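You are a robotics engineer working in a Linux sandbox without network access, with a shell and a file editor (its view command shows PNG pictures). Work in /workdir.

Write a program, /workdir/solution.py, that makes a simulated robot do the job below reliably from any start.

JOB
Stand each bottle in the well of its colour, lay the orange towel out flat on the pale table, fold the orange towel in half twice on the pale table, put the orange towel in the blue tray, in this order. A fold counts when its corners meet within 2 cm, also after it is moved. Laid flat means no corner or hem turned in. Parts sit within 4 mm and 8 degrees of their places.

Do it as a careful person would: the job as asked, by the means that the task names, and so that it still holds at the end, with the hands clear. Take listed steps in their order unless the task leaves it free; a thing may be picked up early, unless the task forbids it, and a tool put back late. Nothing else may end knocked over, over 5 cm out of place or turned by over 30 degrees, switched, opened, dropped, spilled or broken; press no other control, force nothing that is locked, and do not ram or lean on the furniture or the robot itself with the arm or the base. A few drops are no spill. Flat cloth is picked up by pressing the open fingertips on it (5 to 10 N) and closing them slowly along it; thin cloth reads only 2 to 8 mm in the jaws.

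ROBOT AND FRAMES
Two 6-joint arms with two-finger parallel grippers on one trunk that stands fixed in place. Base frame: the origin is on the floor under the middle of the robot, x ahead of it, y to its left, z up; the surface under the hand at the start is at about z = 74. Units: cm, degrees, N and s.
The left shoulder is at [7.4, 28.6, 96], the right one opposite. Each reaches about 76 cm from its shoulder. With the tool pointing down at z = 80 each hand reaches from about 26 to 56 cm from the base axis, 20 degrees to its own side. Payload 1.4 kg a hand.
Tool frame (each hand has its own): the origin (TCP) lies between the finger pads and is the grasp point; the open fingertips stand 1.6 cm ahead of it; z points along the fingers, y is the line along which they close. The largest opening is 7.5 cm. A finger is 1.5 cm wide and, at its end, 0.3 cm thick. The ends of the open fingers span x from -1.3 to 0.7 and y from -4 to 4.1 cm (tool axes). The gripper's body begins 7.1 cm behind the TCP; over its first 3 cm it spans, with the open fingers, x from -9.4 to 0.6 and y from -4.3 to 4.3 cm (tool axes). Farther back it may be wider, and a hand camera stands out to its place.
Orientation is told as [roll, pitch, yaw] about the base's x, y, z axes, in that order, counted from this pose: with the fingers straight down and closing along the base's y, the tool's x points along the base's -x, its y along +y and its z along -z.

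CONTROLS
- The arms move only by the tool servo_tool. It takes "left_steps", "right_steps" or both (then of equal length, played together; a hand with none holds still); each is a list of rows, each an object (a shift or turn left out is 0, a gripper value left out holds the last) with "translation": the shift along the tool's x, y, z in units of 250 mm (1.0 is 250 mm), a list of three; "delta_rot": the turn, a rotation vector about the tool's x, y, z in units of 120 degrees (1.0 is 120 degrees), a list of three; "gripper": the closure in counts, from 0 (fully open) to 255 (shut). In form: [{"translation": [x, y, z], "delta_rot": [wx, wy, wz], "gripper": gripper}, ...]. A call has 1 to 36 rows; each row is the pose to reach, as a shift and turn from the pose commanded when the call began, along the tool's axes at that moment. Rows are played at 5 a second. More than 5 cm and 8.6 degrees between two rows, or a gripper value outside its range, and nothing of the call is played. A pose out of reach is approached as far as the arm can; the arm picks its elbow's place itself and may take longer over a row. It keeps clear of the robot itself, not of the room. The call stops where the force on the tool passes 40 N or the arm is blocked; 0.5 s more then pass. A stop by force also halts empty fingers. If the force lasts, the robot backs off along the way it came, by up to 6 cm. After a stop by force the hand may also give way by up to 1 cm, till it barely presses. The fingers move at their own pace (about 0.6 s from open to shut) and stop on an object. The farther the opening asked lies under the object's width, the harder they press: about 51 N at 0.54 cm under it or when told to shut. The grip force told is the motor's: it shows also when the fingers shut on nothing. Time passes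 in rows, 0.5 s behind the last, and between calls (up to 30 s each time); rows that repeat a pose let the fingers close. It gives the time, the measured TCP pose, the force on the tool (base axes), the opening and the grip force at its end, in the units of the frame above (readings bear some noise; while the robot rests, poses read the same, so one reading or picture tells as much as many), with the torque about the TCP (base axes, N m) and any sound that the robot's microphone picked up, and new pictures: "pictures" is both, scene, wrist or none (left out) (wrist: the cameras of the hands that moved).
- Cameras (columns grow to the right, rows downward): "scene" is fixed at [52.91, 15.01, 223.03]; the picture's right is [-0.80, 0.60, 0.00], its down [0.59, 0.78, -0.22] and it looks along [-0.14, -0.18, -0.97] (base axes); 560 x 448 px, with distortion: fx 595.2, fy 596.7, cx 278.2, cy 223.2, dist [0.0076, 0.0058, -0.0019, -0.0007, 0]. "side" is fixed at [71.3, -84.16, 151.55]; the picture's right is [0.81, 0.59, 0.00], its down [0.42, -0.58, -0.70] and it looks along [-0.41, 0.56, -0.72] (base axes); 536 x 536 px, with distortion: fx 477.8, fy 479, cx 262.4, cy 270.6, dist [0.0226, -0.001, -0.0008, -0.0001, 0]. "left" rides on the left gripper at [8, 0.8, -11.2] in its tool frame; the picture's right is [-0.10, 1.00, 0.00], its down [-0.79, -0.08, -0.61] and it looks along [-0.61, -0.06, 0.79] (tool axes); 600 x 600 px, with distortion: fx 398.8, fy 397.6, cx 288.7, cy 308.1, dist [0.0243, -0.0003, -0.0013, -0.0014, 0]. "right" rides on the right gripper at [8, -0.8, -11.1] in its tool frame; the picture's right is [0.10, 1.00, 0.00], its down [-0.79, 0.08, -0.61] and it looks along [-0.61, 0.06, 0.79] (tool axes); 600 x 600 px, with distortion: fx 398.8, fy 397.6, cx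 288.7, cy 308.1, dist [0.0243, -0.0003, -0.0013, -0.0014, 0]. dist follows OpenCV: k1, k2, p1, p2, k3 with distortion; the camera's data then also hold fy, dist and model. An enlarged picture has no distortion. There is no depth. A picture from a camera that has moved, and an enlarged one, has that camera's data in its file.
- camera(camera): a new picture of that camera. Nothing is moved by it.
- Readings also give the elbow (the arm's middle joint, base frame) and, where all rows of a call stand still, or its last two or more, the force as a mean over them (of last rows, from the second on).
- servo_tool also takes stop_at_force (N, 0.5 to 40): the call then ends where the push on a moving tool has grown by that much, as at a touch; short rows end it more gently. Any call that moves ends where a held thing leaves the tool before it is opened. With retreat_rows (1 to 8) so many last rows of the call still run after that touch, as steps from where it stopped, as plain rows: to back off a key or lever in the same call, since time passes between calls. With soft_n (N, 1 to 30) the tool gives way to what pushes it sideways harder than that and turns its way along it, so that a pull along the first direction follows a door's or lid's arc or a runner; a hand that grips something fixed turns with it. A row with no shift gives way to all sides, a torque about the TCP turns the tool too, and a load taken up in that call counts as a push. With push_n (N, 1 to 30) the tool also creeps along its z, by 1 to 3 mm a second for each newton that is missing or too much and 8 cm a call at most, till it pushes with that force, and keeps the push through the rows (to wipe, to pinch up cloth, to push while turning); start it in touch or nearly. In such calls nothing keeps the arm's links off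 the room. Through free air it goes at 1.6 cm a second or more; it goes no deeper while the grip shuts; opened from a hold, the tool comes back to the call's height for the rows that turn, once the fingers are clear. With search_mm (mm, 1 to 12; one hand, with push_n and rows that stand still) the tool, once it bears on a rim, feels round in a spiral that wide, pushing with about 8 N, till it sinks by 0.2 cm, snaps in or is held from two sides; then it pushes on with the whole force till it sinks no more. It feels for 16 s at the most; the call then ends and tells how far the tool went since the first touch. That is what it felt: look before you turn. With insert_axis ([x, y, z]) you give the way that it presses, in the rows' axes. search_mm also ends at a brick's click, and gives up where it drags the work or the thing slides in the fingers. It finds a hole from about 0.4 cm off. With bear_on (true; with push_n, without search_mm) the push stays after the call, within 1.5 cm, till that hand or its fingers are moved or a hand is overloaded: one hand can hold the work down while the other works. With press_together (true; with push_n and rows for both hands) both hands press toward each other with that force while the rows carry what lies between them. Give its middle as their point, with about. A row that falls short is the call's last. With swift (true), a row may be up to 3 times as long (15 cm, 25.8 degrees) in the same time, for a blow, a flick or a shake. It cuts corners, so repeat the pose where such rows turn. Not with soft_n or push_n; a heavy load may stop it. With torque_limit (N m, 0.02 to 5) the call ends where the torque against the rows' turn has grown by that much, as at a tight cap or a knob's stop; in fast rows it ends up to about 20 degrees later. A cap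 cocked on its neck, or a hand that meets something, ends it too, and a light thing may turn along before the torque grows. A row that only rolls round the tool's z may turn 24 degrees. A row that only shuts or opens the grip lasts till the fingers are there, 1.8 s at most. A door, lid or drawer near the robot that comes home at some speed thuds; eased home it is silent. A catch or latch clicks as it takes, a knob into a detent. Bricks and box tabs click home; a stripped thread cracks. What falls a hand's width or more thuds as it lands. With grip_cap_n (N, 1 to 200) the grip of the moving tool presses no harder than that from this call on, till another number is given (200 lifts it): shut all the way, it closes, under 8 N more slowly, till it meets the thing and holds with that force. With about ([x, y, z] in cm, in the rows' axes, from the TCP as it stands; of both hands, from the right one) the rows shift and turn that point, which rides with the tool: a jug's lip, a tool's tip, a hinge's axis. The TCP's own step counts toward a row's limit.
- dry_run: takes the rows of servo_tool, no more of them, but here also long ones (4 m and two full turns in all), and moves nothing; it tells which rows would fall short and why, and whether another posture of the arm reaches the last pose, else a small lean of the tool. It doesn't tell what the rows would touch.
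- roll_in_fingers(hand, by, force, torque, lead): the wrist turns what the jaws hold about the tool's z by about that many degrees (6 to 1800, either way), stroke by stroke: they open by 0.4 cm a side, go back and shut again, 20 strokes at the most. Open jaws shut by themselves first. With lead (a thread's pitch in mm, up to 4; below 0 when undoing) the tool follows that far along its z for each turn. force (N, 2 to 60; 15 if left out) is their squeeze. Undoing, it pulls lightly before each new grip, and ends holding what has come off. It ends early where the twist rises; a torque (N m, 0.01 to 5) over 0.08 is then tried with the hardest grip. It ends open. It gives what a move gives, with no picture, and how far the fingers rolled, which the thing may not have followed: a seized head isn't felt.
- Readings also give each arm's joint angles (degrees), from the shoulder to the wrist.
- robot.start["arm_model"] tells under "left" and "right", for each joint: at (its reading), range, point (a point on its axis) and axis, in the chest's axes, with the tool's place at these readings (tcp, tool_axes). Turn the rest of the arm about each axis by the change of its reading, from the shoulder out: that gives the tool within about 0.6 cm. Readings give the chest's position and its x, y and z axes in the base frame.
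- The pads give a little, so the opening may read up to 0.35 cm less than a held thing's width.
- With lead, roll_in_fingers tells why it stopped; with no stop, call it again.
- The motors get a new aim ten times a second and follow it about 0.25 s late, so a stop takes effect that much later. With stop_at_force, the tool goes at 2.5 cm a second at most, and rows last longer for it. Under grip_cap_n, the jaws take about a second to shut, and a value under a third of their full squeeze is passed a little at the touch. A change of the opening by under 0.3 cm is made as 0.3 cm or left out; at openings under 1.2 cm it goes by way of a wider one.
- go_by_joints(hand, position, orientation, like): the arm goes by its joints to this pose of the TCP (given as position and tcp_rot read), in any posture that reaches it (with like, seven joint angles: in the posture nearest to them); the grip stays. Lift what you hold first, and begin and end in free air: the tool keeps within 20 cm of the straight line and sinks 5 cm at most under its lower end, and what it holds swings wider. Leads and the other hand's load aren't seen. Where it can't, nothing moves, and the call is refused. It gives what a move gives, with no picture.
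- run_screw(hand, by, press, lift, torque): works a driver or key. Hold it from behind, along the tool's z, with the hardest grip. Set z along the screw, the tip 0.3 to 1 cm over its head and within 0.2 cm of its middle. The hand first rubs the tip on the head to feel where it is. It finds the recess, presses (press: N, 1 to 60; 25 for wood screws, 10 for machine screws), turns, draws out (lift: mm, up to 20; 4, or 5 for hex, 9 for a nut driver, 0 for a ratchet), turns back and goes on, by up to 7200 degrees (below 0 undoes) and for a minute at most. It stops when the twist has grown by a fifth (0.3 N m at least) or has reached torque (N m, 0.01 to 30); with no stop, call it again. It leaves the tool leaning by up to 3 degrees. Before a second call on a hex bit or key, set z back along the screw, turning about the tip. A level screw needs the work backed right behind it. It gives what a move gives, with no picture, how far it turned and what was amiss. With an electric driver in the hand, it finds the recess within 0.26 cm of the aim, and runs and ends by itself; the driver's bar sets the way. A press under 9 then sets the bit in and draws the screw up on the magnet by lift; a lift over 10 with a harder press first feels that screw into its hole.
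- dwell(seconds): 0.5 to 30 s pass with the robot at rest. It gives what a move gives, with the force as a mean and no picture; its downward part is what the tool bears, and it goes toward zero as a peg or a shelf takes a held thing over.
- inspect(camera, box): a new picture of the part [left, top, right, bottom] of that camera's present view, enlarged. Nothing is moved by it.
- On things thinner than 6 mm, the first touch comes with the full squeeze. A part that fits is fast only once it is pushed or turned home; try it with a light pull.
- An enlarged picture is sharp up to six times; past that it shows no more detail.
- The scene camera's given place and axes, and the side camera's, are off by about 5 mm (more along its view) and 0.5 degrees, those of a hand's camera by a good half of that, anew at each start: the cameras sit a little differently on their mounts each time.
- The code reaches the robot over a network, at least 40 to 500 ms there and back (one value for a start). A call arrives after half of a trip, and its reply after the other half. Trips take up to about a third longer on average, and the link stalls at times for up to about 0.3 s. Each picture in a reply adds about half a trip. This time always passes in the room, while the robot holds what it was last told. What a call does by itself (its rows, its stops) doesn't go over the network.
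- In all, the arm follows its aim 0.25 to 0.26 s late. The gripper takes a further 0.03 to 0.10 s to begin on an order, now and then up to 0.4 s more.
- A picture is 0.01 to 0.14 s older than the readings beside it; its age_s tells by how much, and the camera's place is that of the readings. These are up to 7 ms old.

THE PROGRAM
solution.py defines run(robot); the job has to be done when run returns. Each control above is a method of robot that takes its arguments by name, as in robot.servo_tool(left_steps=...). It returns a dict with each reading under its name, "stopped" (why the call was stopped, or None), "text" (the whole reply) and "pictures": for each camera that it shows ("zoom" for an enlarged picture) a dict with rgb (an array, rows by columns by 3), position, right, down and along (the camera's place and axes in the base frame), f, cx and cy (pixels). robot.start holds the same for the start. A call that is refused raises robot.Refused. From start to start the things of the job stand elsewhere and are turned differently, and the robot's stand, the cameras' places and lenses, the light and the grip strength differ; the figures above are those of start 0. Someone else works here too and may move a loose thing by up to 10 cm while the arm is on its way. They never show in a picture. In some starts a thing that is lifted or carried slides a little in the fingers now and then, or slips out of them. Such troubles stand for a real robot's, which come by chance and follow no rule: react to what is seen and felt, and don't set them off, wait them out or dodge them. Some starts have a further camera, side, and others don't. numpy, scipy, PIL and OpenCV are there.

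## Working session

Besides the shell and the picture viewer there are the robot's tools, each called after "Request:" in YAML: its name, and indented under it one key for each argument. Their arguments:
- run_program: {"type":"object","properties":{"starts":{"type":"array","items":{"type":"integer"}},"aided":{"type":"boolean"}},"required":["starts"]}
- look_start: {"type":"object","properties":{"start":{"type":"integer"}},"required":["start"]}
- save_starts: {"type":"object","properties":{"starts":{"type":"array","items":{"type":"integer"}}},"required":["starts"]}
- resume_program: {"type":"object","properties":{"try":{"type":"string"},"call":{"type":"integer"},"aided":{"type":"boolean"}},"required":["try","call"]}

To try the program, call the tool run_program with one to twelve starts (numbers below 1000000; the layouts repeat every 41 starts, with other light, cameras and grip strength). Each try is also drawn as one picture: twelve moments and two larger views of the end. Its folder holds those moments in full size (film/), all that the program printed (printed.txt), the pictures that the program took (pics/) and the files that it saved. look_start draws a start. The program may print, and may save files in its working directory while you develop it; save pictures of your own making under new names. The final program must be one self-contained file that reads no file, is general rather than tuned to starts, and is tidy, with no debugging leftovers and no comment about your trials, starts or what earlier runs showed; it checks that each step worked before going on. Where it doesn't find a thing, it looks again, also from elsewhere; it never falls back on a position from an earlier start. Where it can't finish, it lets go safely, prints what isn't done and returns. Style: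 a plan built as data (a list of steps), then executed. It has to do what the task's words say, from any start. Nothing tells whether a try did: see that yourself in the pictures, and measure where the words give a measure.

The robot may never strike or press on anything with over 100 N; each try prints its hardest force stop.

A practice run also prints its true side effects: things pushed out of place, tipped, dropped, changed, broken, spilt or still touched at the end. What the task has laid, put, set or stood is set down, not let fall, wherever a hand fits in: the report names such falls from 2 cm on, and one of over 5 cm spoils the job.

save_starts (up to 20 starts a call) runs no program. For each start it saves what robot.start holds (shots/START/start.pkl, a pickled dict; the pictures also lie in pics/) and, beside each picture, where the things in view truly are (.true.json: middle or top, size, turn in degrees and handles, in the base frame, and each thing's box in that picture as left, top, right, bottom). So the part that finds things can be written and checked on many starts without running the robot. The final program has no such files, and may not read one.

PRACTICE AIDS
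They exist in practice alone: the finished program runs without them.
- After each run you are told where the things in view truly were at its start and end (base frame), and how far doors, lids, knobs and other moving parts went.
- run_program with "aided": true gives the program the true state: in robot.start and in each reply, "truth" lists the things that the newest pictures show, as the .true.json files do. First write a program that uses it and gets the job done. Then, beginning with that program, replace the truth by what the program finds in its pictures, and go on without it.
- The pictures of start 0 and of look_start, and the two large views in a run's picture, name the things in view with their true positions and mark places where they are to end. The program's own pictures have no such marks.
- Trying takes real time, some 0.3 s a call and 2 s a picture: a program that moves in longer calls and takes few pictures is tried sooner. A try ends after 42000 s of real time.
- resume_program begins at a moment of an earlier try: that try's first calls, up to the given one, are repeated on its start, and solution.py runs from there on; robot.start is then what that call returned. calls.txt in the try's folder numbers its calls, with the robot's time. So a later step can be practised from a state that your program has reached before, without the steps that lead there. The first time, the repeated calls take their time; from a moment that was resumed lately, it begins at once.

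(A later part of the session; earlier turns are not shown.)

```bash
cd /workdir && cat src/p2_reach.py
```

```text
# ---------------------------------------------------------------- reaching past things

Box = namedtuple("Box", "pose half rounding")


def ball(centre, radius):
    return Box(Pose(centre, np.eye(3)), np.zeros(3), radius)


def box_distance(box, points):
    over = np.abs(local(box.pose, points)) - box.half
    return norm(np.maximum(over, 0)) + np.minimum(over.max(-1), 0) - box.rounding


# The plate that bears the arms, and the mast between them.
OWN_BODY = [Box(Pose(np.array([0.0, 0.0, 82.5]), np.eye(3)), np.array([16.7, 60.0, 3.7]), 0.0),
            Box(Pose(np.array([-6.0, 0.0, 125.0]), np.eye(3)), np.array([4.0, 3.0, 40.0]), 2.0)]
ARM_RADIUS = 4.6
# Distance from the fingertip, and the finger's breadth and thickness there.
FINGER_SHAPE = [(0.15, 1.5, 0.3), (1, 1.9, 0.45), (2, 2.4, 0.7), (3, 3.5, 1), (4, 4.8, 1.4),
                (5.5, 7, 2.2)]
# Balls (x, y, z, radius) for the gripper's body, its motor, the wrist and the camera.
HAND_BULK = ([(x, y, -7.4, 1.5) for x in (-0.8, -4.4, -8) for y in (-3.1, 0, 3.1)]
             + [(-4.4, 0, -11.5, 3.3), (*WRIST, 3.5), (4, 0, -11.5, 1.5), (8.9, 0, -12.3, 2.3)])
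# A few large balls for the room that the hands leave each other.
HAND_ROOM = [(0, 0, -1, 3.5), (-4.8, 0, -7.5, 8.3), (*WRIST, 4), (8.9, 0, -12.3, 4.2)]


def hand_balls(opening=None):
    """Balls that stand for a hand; without an opening, for shut fingers and only coarsely."""
    if opening is None:
        return [(0, 0, 0.6, 1), (-1, 0, -3, 2.2)] + HAND_BULK
    return [(0.7 - thick / 2 - share * (broad - thick), side * (opening + thick) / 2,
             FINGERTIP[2] - back, thick / 2) for back, broad, thick in FINGER_SHAPE
            for share in (0, 0.5, 1) for side in (-1, 1)] + HAND_BULK


def arm_balls(hand, poses, balls):
    """Centres and radii of a hand's balls in these poses, and of seven more for the forearm."""
    balls = np.array(balls, float)
    elbow, end, motor, _ = skeleton(hand, inverse(hand, poses))
    centres = poses.p[..., None, :] + balls[:, :3] @ np.swapaxes(poses.R, -1, -2)
    return (np.concatenate([centres, motor[..., None, :], np.linspace(end, elbow, 6, axis=-2)], -2),
            np.r_[balls[:, 3], [3.8] * 7])


def clearance(hand, poses, obstacles, opening=None, other=None):
    """For each pose, the least gap to the table, the obstacles, the robot and the other hand."""
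    centres, radii = arm_balls(hand, poses, hand_balls(opening))
    gaps = [box_distance(box, centres) - radii for box in OWN_BODY + obstacles]
    gaps.append((centres[..., 2] - TABLE_Z - radii)[..., -7 - len(HAND_BULK):])
    near = centres[..., :-7, :] - shoulder(hand)
    for link in (centres[..., -1:, :] - shoulder(hand), -10 * UP):
        share = np.clip((near * link).sum(-1) / (link * link).sum(-1), 0, 1)
        gaps.append(norm(near - share[..., None] * link) - ARM_RADIUS - radii[:-7])
    if other is not None:
        centres, radii = arm_balls(hand, poses, HAND_ROOM)
        others, sizes = arm_balls(opposite(hand), other, HAND_ROOM)
        gaps.append((norm(centres[..., None, :] - others) - sizes).min(-1) - radii)
    return np.min([gap.min(-1) for gap in gaps], axis=0)


def opposite(hand):
    return "right" if hand == "left" else "left"


def tightness(gap):
    return np.where(gap > 0.15, 5 * np.clip(1 - gap / 2.5, 0, 1) ** 2, np.inf)


def awkwardness(rig, hand, poses, obstacles, opening=None, other=None):
    """A cost for each pose that rises near obstacles and the joints' ends, to infinity."""
    slack = rig.arms[hand].slack(poses)
    cost = np.where(slack > 1.5, 4 * np.clip(1 - slack / 14, 0, 1) ** 2, np.inf)
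    fit = np.isfinite(cost)
    if fit.any():
        cost[fit] += tightness(clearance(hand, chosen(poses, fit), obstacles, opening, other))
    return cost


def swing(hand, a, b, count=3):
    """Waypoints from pose a to pose b, with all joints turning evenly."""
    return [forward(hand, q)
            for q in np.linspace(inverse(hand, a), inverse(hand, b), count + 1)[1:]]


def route(rig, hand, goal, obstacles):
    """Four waypoints that take a raised hand to a raised goal, clear of the obstacles."""
    arm = rig.arms[hand]
    straight = arm.between(arm.aim, goal, [0.25, 0.5, 0.75, 1])
    ends = inverse(hand, stacked([arm.aim, goal]))
    ways = [swing(hand, arm.aim, goal, 4), [chosen(straight, k) for k in range(4)]]
    for facing in (ends[:, 0].mean(), -20 * HANDS[hand]):
        ahead = forward(hand, [facing, 12, 96, 62, 0, ends[:, 5].mean()])
        ways.append(swing(hand, arm.aim, ahead, 2) + swing(hand, ahead, goal, 2))

    def risk(way):
        poses = stacked([pose for a, b in zip([arm.aim] + way, way) for pose in swing(hand, a, b)])
        room = np.minimum(clearance(hand, poses, obstacles, arm.opening),
                          3 + poses.p[:, 2] - min(arm.aim.p[2], goal.p[2]))
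        return round(np.sum(np.maximum(1.5 - room, 0) ** 3))

    return min(ways, key=risk)


def approach(rig, goals, obstacles, **options):
    """Take raised hands to raised goals: together, or else one after the other."""
    def ways(hands):
        return {hand: route(rig, hand, goals[hand], obstacles) for hand in hands}

    stopped = rig.move(ways(goals), **options)
    if stopped == OUT_OF_REACH and len(goals) > 1:
        for hand in (*goals, *goals):
            stopped = rig.move(ways([hand]), **options)
    if stopped or any(norm(rig.arms[hand].pose.p - goals[hand].p) > 2 for hand in goals):
        raise Trouble(stopped or "the arms are in each other's way")


def descend(rig, hand, goal, tolerance):
    """Ease a hand straight down to its goal."""
    above = rig.arms[hand].pose.p[2] - goal.p[2]
    if above > 2:
        rig.go(hand, *(shifted(goal, z * UP) for z in (0.6 * above, 1.2, 0)))
    rig.settle(hand, goal, tolerance)


def raise_hands(rig, obstacles, hands=tuple(HANDS)):
    """Draw low hands up to the height at which they pass over everything."""
    ways = {}
    for hand in hands:
        arm = rig.arms[hand]
        rise = TRAVEL_Z - placed(arm.aim, FINGERTIP)[2]
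        if rise > 1:
            shift = at_height(combinations((-6, -3, 0, 3, 6), (-6, -3, 0, 3, 6)).T, rise)
            turns = np.tile(arm.aim.R, (len(shift), 1, 1))
            cost = norm(shift[:, :2]) + sum(np.minimum(awkwardness(
                rig, hand, Pose(arm.aim.p + share * shift, turns), obstacles, arm.opening), 30)
                for share in (0.3, 0.6, 1))
            ways[hand] = [shifted(arm.aim, shift[cost.argmin()])]
    if ways and rig.move(ways):
        for hand, way in ways.items():
            rig.move({hand: way})


# Joint angles that hold an arm over the robot's own plate, or folded back behind it.
RESTING = {
    "left": [(-60, -3, 103, 70, 0, 0), (-85, -3, 103, 70, 0, 0), (-10, -55, 135, -60, 0, 0)],
    "right": [(-50, -3, 103, 70, 0, 0), (-90, -3, 103, 70, 0, 0), (-115, -3, 103, 70, 0, 0)],
}


def make_way(rig, hand, obstacles):
    """Rest a raised hand on its own side, unless it is there already."""
    if HANDS[hand] * rig.arms[hand].pose.p[1] < 25:
        rest = max(RESTING[hand], key=lambda q: -abs(q[0] - 40 * HANDS[hand]))
        approach(rig, {hand: forward(hand, rest)}, obstacles)


def hidden_by(hand, pose, eye, points):
    """Which points an arm in this pose hides from the eye."""
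    centres, radii = arm_balls(hand, pose, hand_balls())
    centres = np.vstack([centres, np.linspace(centres[-1], shoulder(hand), 6)]) - eye
    widths = np.arcsin(np.minimum((np.r_[radii, [ARM_RADIUS] * 6] + 1.5) / norm(centres), 1))
    return (unit(points - eye) @ unit(centres).T > np.cos(widths)).any(-1)


def behind_arms(rig, points):
    return np.any([hidden_by(hand, arm.pose, rig.scene.pose.p, points)
                   for hand, arm in rig.arms.items()], axis=0)


def clear_view(rig, points, obstacles, hands=tuple(HANDS)):
    """Rest those arms that hide any of these points from the scene camera; they must be raised."""
    ways = {}
    for hand in hands:
        now = inverse(hand, rig.arms[hand].aim)
        best = min([now] + RESTING[hand], key=lambda q: 1e-4 * np.abs(now - q).max()
                   + hidden_by(hand, forward(hand, q), rig.scene.pose.p, points).mean())
        if best is not now:
            ways[hand] = route(rig, hand, forward(hand, best), obstacles)
    if ways:
        rig.travel(ways)
```

```bash
cd /workdir && cat dev/v.py dev/s.py dev/k.sh dev/l.sh; ls runs | tail -10; grep -n "TROUBLE" runs/050_*/log.txt | cut -c1-160
```

```text
#!/usr/bin/env python3
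# v.py run cols size first last [name]: views from views.pkl
import sys,glob,cv2
sys.path.insert(0,'/workdir/dev')
from common import *
def views(run):
    import sol
    out=[]
    with open(f'/workdir/runs/{run}/views.pkl','rb') as f:
        while True:
            try: d=pickle.load(f)
            except EOFError: break
            v=sol.View(cv2.imdecode(d['jpg'],1),d['K'],sol.Pose(*d['pose']));v.balance=d['balance'];v.n=d['n'];v.name=d['name'];v.truth=d['truth'];v.tools={h:sol.Pose(*p) for h,p in d['tools'].items()};v.openings=d['openings'];out.append(v)
    return out
if __name__=='__main__':
    a=sys.argv;V=[v for v in views(a[1]) if int(a[4])<=v.n<=int(a[5]) and (len(a)<7 or v.name in a[6:])]
    montage([v.rgb for v in V],int(a[2]),'/workdir/viz/a.jpg',[v.n for v in V],int(a[3]));print(len(V))
#!/usr/bin/env python3
# s.py run cols size first last [names]: views and side pictures in order; full scene views skipped
import sys,glob,os;sys.path.insert(0,'/workdir/dev');os.chdir('/tmp')
from v import *
import sol
def items(run,a,b,names=()):
    I=[]
    for v in views(run):
        if not a<=v.n<=b or (names and v.name not in names): continue
        if v.name=='scene':
            c=v.point(np.array(v.rgb.shape[1::-1])/2,74);r=sol.norm(c-v.pose.p)*v.rgb.shape[0]/v.K[0,0]/2
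            if r>42 and 'full' not in names: continue
            I.append((v.n,v.from_above(v.rgb,sol.Grid.around(c,r,r/250),74.6)[::-1,::-1],'top'))
        else: I.append((v.n,v.rgb[30:480,75:525],v.name[0]))
    for f in glob.glob(f'/workdir/runs/{run}/d*_side.jpg'):
        n=int(os.path.basename(f)[1:].split('_')[0])
        if a<=n<=b and (not names or 'side' in names): I.append((n,cv2.imread(f)[...,::-1],'side'))
    return sorted(I,key=lambda i:i[0])
if __name__=='__main__':
    a=sys.argv;I=[(r.split('start')[1]+':%d%s'%(n,k[0]),im) for r in a[1].split(',') for n,im,k in items(r,int(a[4]),int(a[5]),a[6:])]
    montage([i[1] for i in I],int(a[2]),'/workdir/viz/a.jpg',[i[0] for i in I],int(a[3]));print(len(I))
#!/bin/bash
# k.sh RUNNO: steps and towel states
for d in /workdir/runs/$1*; do echo "== $(basename $d)"; grep -A1 -E 'TOWEL' $d/log.txt | grep TRUE > /tmp/_t; grep -E 'STEP|TROUBLE|TOWEL|tray moved' -n $d/log.txt > /tmp/_a; grep -n -A1 TOWEL $d/log.txt | grep TRUE | sed -E 's/^([0-9]+)-.* top/\1:        top/' >> /tmp/_a; sort -n /tmp/_a | cut -d: -f2- | sed -E 's/np.float64//g; s/ +/ /g; s/\[ /[/g' | awk '/^ top/{printf "%s",$0;next}{printf "\n%s",$0}' | cut -c1-230; echo; grep -A8 Traceback $d/printed.txt; done
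#!/bin/bash
# l.sh run [pattern]: log without plain moves
sed 's/array//g;s/np.float64//g;s/, .insert_axis[^}]*//;s/  */ /g' /workdir/runs/$1/log.txt | grep -v "carry \|bottle \|holder fit\| tray " | awk -v p="${2:-push_n|stop}" '!/ mv /||$0~p' | cut -c1-${W:-190}
048_start25
049_start25
050_start12
050_start16
050_start19
050_start2
050_start23
050_start25
050_start27
050_start7
runs/050_start12/log.txt:93:[64 112s] TROUBLE the towel's corners are out of reach
runs/050_start12/log.txt:298:[176 324s] TROUBLE the towel is not where it was
runs/050_start12/log.txt:310:[184 336s] TROUBLE the towel is not where it was
runs/050_start2/log.txt:200:[123 197s] TROUBLE the left hand holds no cloth
runs/050_start23/log.txt:197:[113 219s] TROUBLE the orange towel is not in sight
runs/050_start23/log.txt:213:[121 232s] TROUBLE the orange towel is not in sight
runs/050_start27/log.txt:336:[199 408s] TROUBLE the towel is not where it was
runs/050_start27/log.txt:348:[207 423s] TROUBLE the towel is not where it was
```

```bash
cd /workdir && cat src/p4_see.py
```

```text
# ---------------------------------------------------------------- seeing rigid things

COLOURS = ("red", "purple", "yellow", "blue", "green")
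# Hue, its tolerance and the least saturation, on logarithmic colour ratios.
HUES = {"red": (8, 20, 0.55), "purple": (-55, 25, 0.33), "yellow": (85, 13, 0.6),
        "blue": (-138, 26, 0.25), "green": (135, 22, 0.55), "orange": (49, 19, 0.52),
        "pale blue": (-157, 14, 0.22)}
TABLE = Grid((12, -85), (88, 64), 0.25)
BENCH = Grid((13, -12), (64, 64), 0.125)
DIRECTIONS = circle(1, count=36)[:, :2].T

BOTTLE_RADIUS, BOTTLE_HEIGHT = 1.45, 8.0
BOTTLE = np.vstack([circle(1.3), circle(1.42, 0.15), circle(1.42, 5.8), circle(0.83, 7.95)])
HOLDER_SIZE, BOARD_SIZE, TRAY_SIZE = np.array([[24.4, 5.6, 2.8], [26, 19, 0.9], [33, 24, 3.5]])
BOARD_Z = TABLE_Z + BOARD_SIZE[2]
WELLS = np.outer(np.arange(-2, 3), [4.8, 0, 0])
RING_RADIUS, WELL_DEPTH = 1.91, 2.3
TRAY = np.vstack([corner + circle(2.2, z) for corner in rectangle(*TRAY_SIZE[:2] - 4.4)
                  for z in (2.0, TRAY_SIZE[2])])

# The pose of the holder's top face, and the place on it of each colour's well.
Holder = namedtuple("Holder", "pose wells")


def tint(view):
    return -np.diff(np.log(blurred(view.rgb, 0.7) * view.balance + 8), axis=-1) - [0.04, 0.08]


def coloured(view, colour):
    hue, tolerance, least = HUES[colour]
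    tints = tint(view)
    return (abs(wrapped(bearing(tints) - hue)) < tolerance) & (norm(tints) > least)


def mask_from_above(view, mask, grid, z=TABLE_Z):
    return view.from_above(mask.astype(np.float32), grid, z) > 0.5


def broad_patches(view, colour):
    """Where a scene view shows more of a colour than a bottle has, with a margin."""
    broad = morph(mask_from_above(view, coloured(view, colour), TABLE), cv2.MORPH_ERODE, 9)
    return sample(morph(broad, cv2.MORPH_DILATE, 18), TABLE.pixel(view.table_points())) > 0.5


def wooden(view):
    tints = tint(view)
    return ((abs(bearing(tints) - 65) < 25) & (abs(norm(tints) - 0.33) < 0.2)
            & (view.rgb[..., 1] * view.balance[1] > 55))


def moved(pose, change):
    """A pose that is shifted along the base's axes and turned about its own."""
    return Pose(pose.p + change[:3], pose.R @ turn_by(change[3:]))


def fit_outline(view, mask, shape, guess, spread, hidden=None):
    """The misfit and the pose at which a convex shape has the outline of the mask.

    spread tells how far each of the pose's six values may be from the guess.
    """
    outline = cv2.convexHull(np.argwhere(mask)[:, ::-1])[:, 0]
    seen = outline @ DIRECTIONS
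    unseen = view.rgb.max(-1) == 0 if hidden is None else hidden | (view.rgb.max(-1) == 0)
    unseen[[0, -1]] = unseen[:, [0, -1]] = True
    cut_off = sample(morph(unseen, cv2.MORPH_DILATE, 3), outline[seen.argmax(0)]) > 0
    scale = norm(guess.p - view.pose.p) / view.K[0, 0]

    def misses(values):
        points = placed(moved(guess, values * spread), shape)
        over = (view.pixel(points) @ DIRECTIONS).max(0) - seen.max(0) - 0.3
        return np.where(cut_off, np.minimum(over, 0), over)

    values = least_squares(lambda v: np.r_[misses(v) / 1.5, v], np.zeros(6), loss="soft_l1",
                           max_nfev=25).x
    return scale * np.sqrt(np.mean(misses(values) ** 2)), moved(guess, values * spread)


def ring_masks(view, grid, z):
    """For each colour, its thin traces on a grid."""
    masks = [mask_from_above(view, coloured(view, colour), grid, z) for colour in COLOURS]
    radius = round(0.45 / grid.step)
    return [mask & ~morph(morph(mask, cv2.MORPH_ERODE, radius), cv2.MORPH_DILATE, radius + 2)
            for mask in masks]


def find_holder(view):
    top = BOARD_Z + HOLDER_SIZE[2]
    off_ring = abs(norm(Grid.around([0, 0], 2.7, BENCH.step).points(0)) - RING_RADIUS)
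    kernel = (off_ring < 0.25) / np.sum(off_ring < 0.25)
    rings = np.stack([cv2.filter2D(mask.astype(np.float32), -1, kernel)
                      for mask in ring_masks(view, BENCH, top)], -1)
    best = rings.max(-1)
    middles = BENCH.point(np.c_[np.unravel_index(np.argsort(-best, None)[:400], best.shape)], top)
    rows = middles[:, None, None] + WELLS @ turn_by(-np.arange(180)[:, None] * UP)
    scores = sample(best, BENCH.pixel(rows).reshape(len(middles), -1, 2)).reshape(-1, 5).sum(-1)
    if scores.max() < 1.0:
        raise Trouble("the bottle holder is not in sight")
    row = rows.reshape(-1, 5, 3)[scores.argmax()]
    order = linear_sum_assignment(-sample(rings, BENCH.pixel(row)))[1]
    wells = {COLOURS[k]: well for k, well in zip(order, WELLS)}
    return fit_holder(view, Holder(frame(row[2], bearing(row[4] - row[0])), wells))


def fit_holder(view, holder):
    """The holder where this view shows its rings, which must be near where they are expected."""
    grid = Grid.around(holder.pose.p, 13.5, 0.06)
    spread = np.array([0.7, 0.7, 0.25, 1.0, 2.0, 2.0])
    traces = [grid.point(np.argwhere(mask)[::3], holder.pose.p[2])
              for mask in ring_masks(view, grid, holder.pose.p[2])]
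    wells = np.repeat([holder.wells[colour] for colour in COLOURS], list(map(len, traces)), axis=0)
    rays = np.vstack(traces) - view.pose.p

    def off_ring(values):
        pose = moved(holder.pose, values * spread)
        eye, slopes = local(pose, view.pose.p), rays @ pose.R
        return norm(eye - slopes * eye[2] / slopes[:, 2:] - wells) - RING_RADIUS

    values = np.zeros(6)
    for band in (1.2, 0.6, 0.35):
        near = abs(off_ring(values)) < band
        if near.sum() < 250:
            raise Trouble("the bottle holder is not where it was")
        weights = near * 40 / norm(rays)
        values = least_squares(lambda v: np.r_[weights * off_ring(v), v], values).x
    if near.sum() < 0.75 * np.sum(abs(off_ring(values)) < 0.8):
        raise Trouble("the bottle holder is not where it was")
    dbg("holder fit", near.sum(), np.sum(abs(off_ring(values)) < 0.8), off_ring(values)[near].std(), values * spread)  #dbg
    return holder._replace(pose=moved(holder.pose, values * spread))


def bottle_mask(view, colour, holder, region, barred=False):
    """What a view shows of a bottle within the hull of some points, without its well's ring."""
    mask = coloured(view, colour) & (hull_mask(view.rgb.shape, view.pixel(region)) > barred)
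    well = holder.wells[colour]
    scale = view.K[0, 0] / norm(placed(holder.pose, well) - view.pose.p)
    marks = np.vstack([well + circle(2.7), well + rectangle(4, 5.6) - 2.5 * UP])
    mask &= (~hull_mask(mask.shape, view.pixel(placed(holder.pose, marks)))
             | morph(mask, cv2.MORPH_OPEN, int(np.ceil(0.33 * scale))))
    scale = view.K[0, 0] / norm(np.mean(region, axis=0) - view.pose.p)
    parts = patches(mask, 0.25 * scale ** 2)
    if not parts or parts[0].sum() < 2 * scale ** 2:
        raise Trouble(f"the {colour} bottle is not in sight")
    apart = cv2.distanceTransform((~parts[0]).astype(np.uint8), cv2.DIST_L2, 3) / scale
    return np.any([part for part in parts if apart[part].min() < 2.9], axis=0)


def lying_pose(spot, facing):
    return Pose(spot + BOTTLE_RADIUS * UP - BOTTLE_HEIGHT / 2 * heading(facing),
                turn_by(np.multiply.outer(facing, UP)) @ turn("y", 90))


def stands(bottle):
    return bottle.R[2, 2] > 0.7


def refit_bottle(view, mask, guess, hidden=None):
    """Fit a resting bottle, which can only be shifted and turned on what bears it."""
    spread = np.array([3, 3, 0, 0 if stands(guess) else 30, 0, 0])
    return fit_outline(view, mask, BOTTLE, guess, spread, hidden)


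def shows_seated(view, room, colour):
    top = placed(room.over_well(colour, -WELL_DEPTH), np.vstack([circle(1, 6.1), circle(0.6, 7.5)]))
    return sample(coloured(view, colour), view.pixel(top)).mean() > 0.7


def find_bottle(view, room, colour):
    """The pose of a bottle: its origin is the middle of its bottom, and z points to its cap."""
    if shows_seated(view, room, colour):
        return room.over_well(colour, -WELL_DEPTH)
    region = placed(room.wall, rectangle(90, 100) + [0, -50.1, 2])
    mask = bottle_mask(view, colour, room.holder, region, broad_patches(view, "pale blue"))
    middle = np.argwhere(mask).mean(0)[::-1]
    foot = view.point(middle, BOARD_Z + 3.8)
    trace = view.point(np.argwhere(mask)[:, ::-1], TABLE_Z + BOTTLE_RADIUS)
    along = bearing(np.linalg.eigh(np.cov(trace.T))[1][:, 2])
    foot, spot = (at_height(point, room.ground(point)) for point in (foot, trace.mean(0)))
    guesses = [frame(foot, 0), lying_pose(spot, along), lying_pose(spot, along + 180)]
    others = np.any([coloured(view, other) for other in COLOURS if other != colour], axis=0)
    fits = [refit_bottle(view, mask, guess, others) for guess in guesses]
    pose = min(fits, key=lambda fit: fit[0])[1]
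    level = room.ground(placed(pose, 3 * UP)) + BOTTLE_RADIUS * (not stands(pose))
    misfit, pose = refit_bottle(view, mask, Pose(at_height(pose.p, level), pose.R), others)
    dbg("bottle", colour, [round(fit[0], 2) for fit in fits], pose.p, pose.R[:, 2])  #dbg
    if misfit > 0.65:
        raise Trouble(f"the {colour} bottle cannot be made out")
    return pose


def find_board(view, holder):
    """The pose of the board under the holder, from its four faint edges."""
    grid = Grid.around(holder.pose.p, 38, 0.2)
    bare = morph(mask_from_above(view, wooden(view), grid, BOARD_Z), cv2.MORPH_ERODE, 3)
    shades = np.dstack([np.log(view.rgb.mean(2) + 8), 3 * tint(view)]).astype(np.float32)
    shades = blurred(view.from_above(shades, grid, BOARD_Z), 1.0)
    slopes = [bare[..., None] * np.clip(np.gradient(shades, axis=k), -0.03, 0.03) for k in (0, 1)]
    cells = np.round(BOARD_SIZE[:2] / grid.step).astype(int)
    offsets = grid.points(0) - at_height(holder.pose.p, 0)
    candidates = []
    for yaw in np.arange(0, 180, 2):
        R = turn("z", yaw)
        pixels = grid.pixel(holder.pose.p + offsets @ R.T)
        score = -9.0 * (norm(offsets) > 20)
        for k, window in enumerate([(cells[1], 1), (1, cells[0])]):
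            across = sample(R[0, k] * slopes[0] + R[1, k] * slopes[1], pixels)
            edge = np.sqrt(norm(cv2.blur(across, window)))
            score += np.roll(edge, cells[k] // 2, k) + np.roll(edge, -cells[k] // 2, k)
        middle = holder.pose.p + R @ offsets.reshape(-1, 3)[score.argmax()]
        candidates.append((score.max(), Pose(at_height(middle, TABLE_Z), R)))
    return max(candidates, key=lambda candidate: candidate[0])[1]


def find_wall(view):
    """A frame at the table's left end, where a wall stands; its y points into the wall."""
    wood = morph(mask_from_above(view, wooden(view), TABLE), cv2.MORPH_OPEN, 3)
    top = (patches(wood) or [wood])[0]
    rows = np.arange(30, 200, 5)
    ends = TABLE.point(np.c_[rows, top.shape[1] - top[rows, ::-1].argmax(1)])
    lines = [frame(end, facing) for end in ends for facing in range(-4, 5)]

    def support(line):
        beyond = local(line, ends)[:, 1]
        return np.sum(abs(beyond) < 0.3) - 2 * np.sum(beyond > 1)

    return max(lines, key=support)


def find_tray(view, hidden):
    region = hull_mask(view.rgb.shape, view.pixel(TABLE.corners()))
    scale = view.K[0, 0] / (view.pose.p[2] - TABLE_Z)
    parts = patches(morph(coloured(view, "pale blue") & region, cv2.MORPH_OPEN, 2), 12 * scale ** 2)
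    if not parts or parts[0].sum() < 80 * scale ** 2:
        raise Trouble("the blue tray is not in sight")
    # An arm or the towel may cut the tray's picture in pieces.
    middles = [np.argwhere(part).mean(0) / scale for part in parts]
    mask = np.any([part for part, at in zip(parts, middles) if norm(at - middles[0]) < 32], axis=0)
    trace = view.point(np.argwhere(mask)[:, ::-1], TABLE_Z + TRAY_SIZE[2])
    middle, _, yaw = cv2.minAreaRect(trace[:, :2].astype(np.float32))
    misfit, pose = min((fit_outline(view, mask, TRAY, frame(at_height(middle, TABLE_Z), facing),
                                    np.array([20, 20, 0, 0, 0, 60]), hidden | coloured(view, "orange"))
                        for facing in (0, yaw, yaw + 90)), key=lambda fit: fit[0])
    dbg("tray", misfit, pose.p, bearing(pose.R[:, 0]))  #dbg
    if misfit > 0.8:
        raise Trouble("the blue tray cannot be made out")
    return frame(pose.p, (bearing(pose.R[:, 0]) + 90) % 180 - 90)


def slab(pose, size, rounding=0.0):
    return Box(shifted(pose, size[2] / 2 * UP), size / 2 - rounding, rounding)


class Room:
    """Where the rigid things were last seen."""

    def __init__(self):
        self.wall = self.board = self.tray = self.holder = self.held = self.towel = None
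        self.tray_shift, self.misses, self.shaken, self.packet_facing = 0.0, 0, False, 0.0
        self.bottles = {}
        self.cloth = np.zeros((0, 3))

    def off_towel(self, points):
        return np.min(norm(points[:, None] - self.cloth), axis=1, initial=99)

    def ground(self, point):
        on_board = np.all(abs(local(self.board, point))[..., :2] < BOARD_SIZE[:2] / 2 + 0.7, -1)
        return np.where(on_board, BOARD_Z, TABLE_Z)

    def over_well(self, colour, height, facing=0):
        pose, wells = self.holder
        return Pose(placed(pose, wells[colour] + height * UP), pose.R @ turn("z", facing))

    def seated(self, colour):
        bottle = self.bottles.get(colour)
        return bool(bottle and norm(bottle.p - self.over_well(colour, -WELL_DEPTH).p) < 0.7)

    def obstacles(self, but=()):
        boxes = {colour: Box(Pose(placed(bottle, 4 * UP), bottle.R), 2.8 * UP, BOTTLE_RADIUS)
                 for colour, bottle in self.bottles.items()}
        if self.wall:
            boxes["wall"] = slab(shifted(self.wall, [0, 5, -10]), np.array([200, 10, 200]))
        if self.holder:
            boxes["holder"] = slab(shifted(self.holder.pose, -HOLDER_SIZE[2] * UP), HOLDER_SIZE)
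        if self.board:
            boxes["board"] = slab(self.board, BOARD_SIZE)
        if self.tray:
            boxes["tray"] = slab(self.tray, TRAY_SIZE, 0.5)
        return [box for name, box in boxes.items() if name not in but]
```

```bash
cd /workdir && cat > dev/x1.py <<'E'
import sys,os;sys.path.insert(0,'/workdir/dev');os.chdir('/tmp')
from v import *
I=[]
for r,a,b in [('050_start12',174,184),('050_start23',110,121),('050_start27',197,200),('050_start2',113,124)]:
    for v in views(r):
        if a<=v.n<=b and v.name!='scene': I.append((r[9:]+':%d'%v.n+v.name[0],v.rgb))
montage([i[1] for i in I],4,'/workdir/viz/a.jpg',[i[0] for i in I],330)
E
python3 dev/x1.py; awk -F'[][ ]' '$2>=113 && $2<=124' runs/050_start2/log.txt | sed 's/array//g;s/np.float64//g;s/, .insert_axis[^}]*//;s/  */ /g' | cut -c1-260
```

```text
[113 182s] mv l tip [18.91 7.5 97.82] err [-0.11 0.04 -0.23] 0.76 F [ 1.4 -0.8 2. ] w 5.53 ['stops so far: 1, the hardest at 46 N']
[113 182s] mv r tip [ 23.01 -49.62 98.62] err [0.29 0.34 0.6 ] 0.45 F [ 1.4 -1.3 0.4] w 5.5 ['stops so far: 1, the hardest at 46 N']
[114 182s] tray 0.21 [ 37.76 -50.53 74. ] 159.5
[115 182s] TOWEL area 955.95 at [ 49.42 -14.41] -10.7 sides [29.04 31.83 29.32 31.03] ragged 1.32 flaws [0.4, 8.7, 5.3, 1.8, 0.2]
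[115 182s] TRUE [ 59.6 -28.6 78.5 61.5 -1.1 76.8 35.7 4.6 74.3 32. -24.4 74.3] top 78.5 open 0.72 gaps03,12,01,23 [27.92 26.42 27.57 29.24]
[115 182s] STEP lay the towel out flat 4
[115 182s] take edge 0.56 {'left': ((-136.0), ([-0.08, -0.07, -0.99])), 'right': ((-64.0), ([-0.05, 0.09, -0.99]))}
[116 186s] mv l tip [37.53 1.81 89.02] err [0.03 0.04 0.09] 0.73 F [-3.2 1.9 -0.9] w 5.53 ['stops so far: 1, the hardest at 46 N']
[116 186s] mv r tip [ 32.41 -24.29 88.68] err [-0.39 0.15 -0.22] 0.33 F [ 0.8 -1.2 0.4] w 5.5 ['stops so far: 1, the hardest at 46 N']
[117 187s] mv l tip [37.41 1.8 79.89] err [-0.08 0.03 0.26] 0.76 F [-1.8 0.3 0.9] w 5.53 ['stops so far: 1, the hardest at 46 N']
[117 187s] mv r tip [ 33.09 -24.7 79.74] err [ 0.31 -0.24 0.12] 0.08 F [-0.4 0.4 1.2] w 5.5 ['stops so far: 1, the hardest at 46 N']
[120 189s] mv l tip [37.52 1.76 74.77] err [ 0.02 -0. 0.14] 0.7 F [ 0.4 -0.3 0.1] w 5.53 ['stops so far: 1, the hardest at 46 N']
[120 189s] mv r tip [ 32.99 -24.64 74.74] err [ 0.21 -0.17 0.12] 0.19 F [-1. -0.6 1.4] w 5.5 ['stops so far: 1, the hardest at 46 N']
[121 192s] mv l tip [39.29 0.2 74.51] err [-0.16 0.43 -0.1 ] 1.0 F [-2.9 2.3 7.9] w 0.0 {'push_n': 6} ['stops so far: 1, the hardest at 46 N']
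[122 196s] mv r tip [ 34.72 -23.14 74.17] err [-0.56 0.05 -0.46] 2.01 F [-2.1 -1.5 6.6] w 0.56 {'push_n': 6} ['stops so far: 1, the hardest at 46 N']
[123 197s] mv l tip [39.59 -0.22 77.45] err [ 0.29 -0.36 -0.57] 0.71 F [ 0.1 -0.3 -1. ] w 0.0 ['stops so far: 1, the hardest at 46 N']
[123 197s] mv r tip [ 35.49 -23.17 77.25] err [ 0.74 0.01 -0.42] 0.4 F [-1.4 0.7 -0.2] w 0.55 ['stops so far: 1, the hardest at 46 N']
[123 197s] TROUBLE the left hand holds no cloth
[124 199s] mv l tip [39.51 -0.29 77.43] err [-0.09 -0.06 -0.02] 0.31 F [-0.1 -0.9 0. ] w 5.03 ['stops so far: 1, the hardest at 46 N']
```

View /workdir/viz/a.jpg

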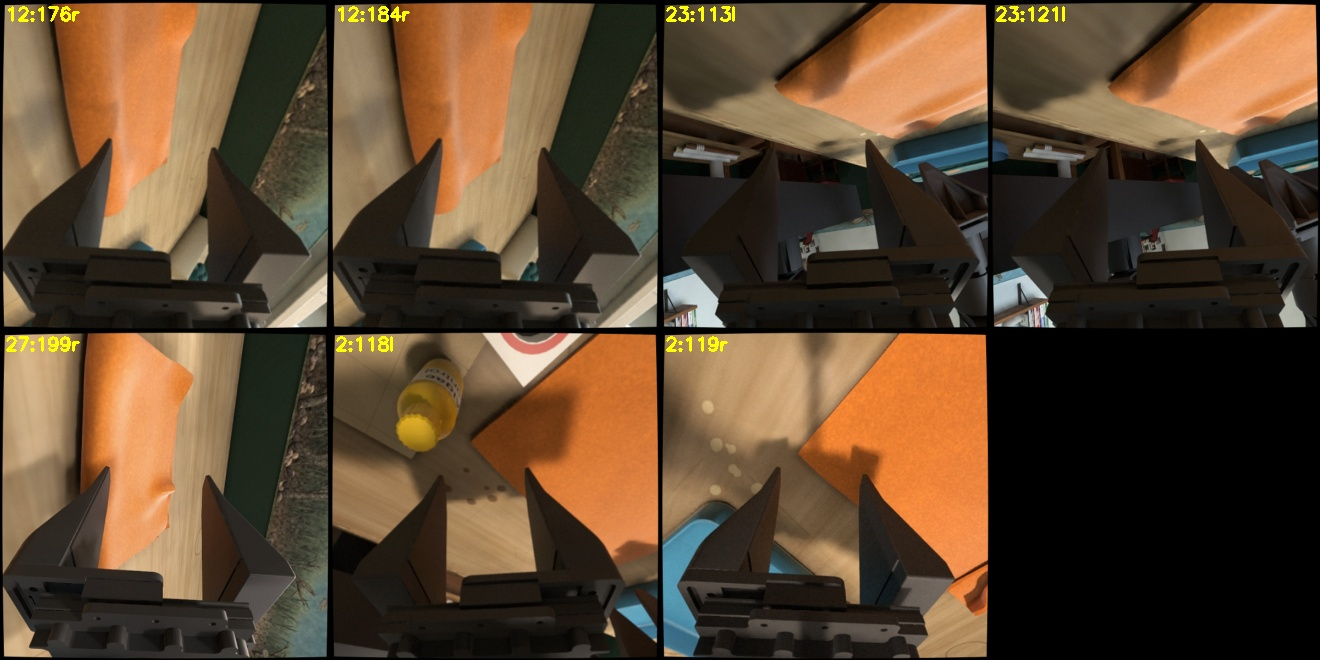

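```bash
cd /workdir && cat > dev/x1.py <<'E'
import sys,os;sys.path.insert(0,'/workdir/dev');os.chdir('/tmp')
from v import *
from sol import *
I=[]
for r,a,b in [('050_start12',174,178),('050_start23',110,114),('050_start27',197,200),('050_start16',135,138),('050_start19',186,189),('050_start25',187,190)]:
    last=None
    for v in views(r):
        if v.name=='scene': last=v
        if a<=v.n<=b and v.name!='scene':
            o=find_towel(last,lambda p:p[:,0]<0,2.4)
            im=v.rgb.copy();m=coloured(v,'orange');im[morph(m,cv2.MORPH_GRADIENT,1)]=(0,255,255)
            for p in v.pixel(o.points[::3]+1.5*UP):
                if abs(p).max()<2000: cv2.circle(im,tuple(int(x) for x in p),3,(255,0,255),-1)
            I.append((r[9:]+':%d'%v.n+v.name[0],im));print(r,v.n,v.pose.p)
montage([i[1] for i in I],3,'/workdir/viz/a.jpg',[i[0] for i in I],420)
E
python3 dev/x1.py; grep -n "46 N" runs/050_start2/log.txt | head -2 | cut -c1-330
```

```text
050_start12 176 [32.28 -6.79 88.68]
050_start23 113 [31.44 -1.53 84.42]
050_start27 199 [31.51 -1.05 90.42]
050_start16 137 [30.38 -7.73 89.1 ]
050_start19 188 [28.69 -0.69 89.59]
050_start25 189 [30.21 -3.42 88.84]
45:[40 53s]    mv r tip [ 29.79 -23.21  74.58] err [-2.63  0.88 -0.15] 1.52 F [ -3.5 -10.1  18.9] w 6.19 {'push_n': 6, 'insert_axis': [-0.3060096622280039, -0.13917310096006544, 0.9418008996556876]} stopped in row 6 (right hand): the force on the tool passed its limit at 46 N (the readings are from after the stop); the commanded
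46:[41 54s]    mv r tip [ 30.16 -22.76  74.35] err [ 0.31  0.43 -0.22] 3.01 F [-1.4 -1.9 10.2] w 0.0 {'push_n': 6, 'insert_axis': [-0.3060096622280039, -0.13917310096006544, 0.9418008996556876]}  ['stops so far: 1, the hardest at 46 N']
```

View /workdir/viz/a.jpg

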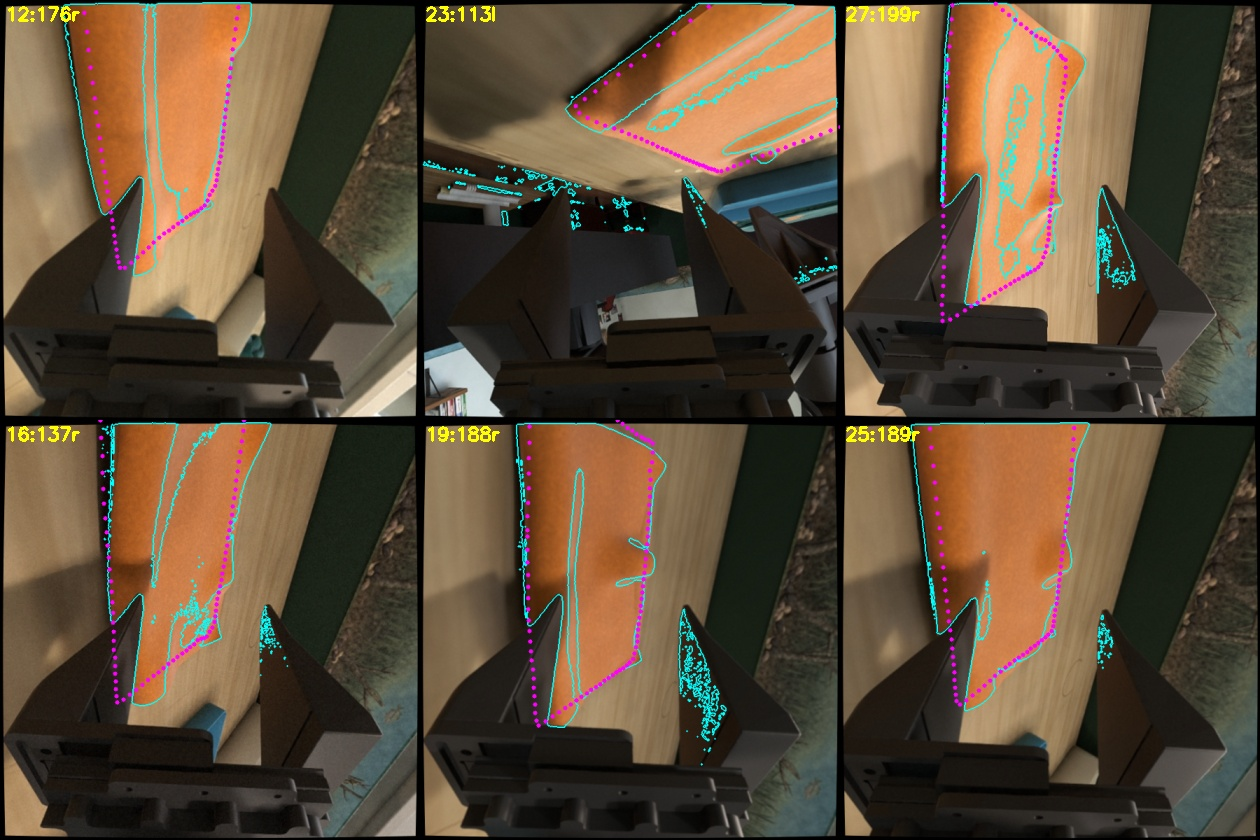

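```bash
cd /workdir
cat > dev/x1.py <<'E'
import sys,os;sys.path.insert(0,'/workdir/dev');os.chdir('/tmp')
from v import *
from sol import *
V=views('050_start23');v=[v for v in V if v.n==113][0];t=tint(v)
for p in [(480,70),(520,40),(450,120),(400,160),(560,120),(200,160),(250,200),(430,240),(330,80)]: print(p,t[p[1],p[0]],v.rgb[p[1],p[0]])
V=views('050_start16');print(V[-1].truth['orange towel'])
E
python3 dev/x1.py; python3 dev/s.py 050_start16 5 280 78 150 scene side left right
```

```text
(480, 70) [0.35 0.3 ] [232 159 107]
(520, 40) [0.32 0.23] [232 164 119]
(450, 120) [0.37 0.36] [228 153  97]
(400, 160) [0.36 0.34] [228 154 100]
(560, 120) [0.34 0.29] [233 160 110]
(200, 160) [0.16 0.25] [139 117  82]
(250, 200) [0.14 0.23] [162 139 101]
(430, 240) [0.29 0.21] [232 169 125]
(330, 80) [0.53 0.81] [82 44 14]
{'name': 'orange towel', 'centre': [44.3, -50.7, 75.6], 'corners': [[32.8, -56.8, 76.6], [54.2, -59.2, 74.9], [56.0, -44.3, 76.3], [32.9, -44.0, 74.7]], 'top_z': 78.2, 'own_corners': [[56.0, -44.3, 76.3], [55.1, -44.2, 75.5], [55.2, -44.6, 74.7], [55.6, -46.4, 77.7]], 'lies_open': 0.27}
26
```

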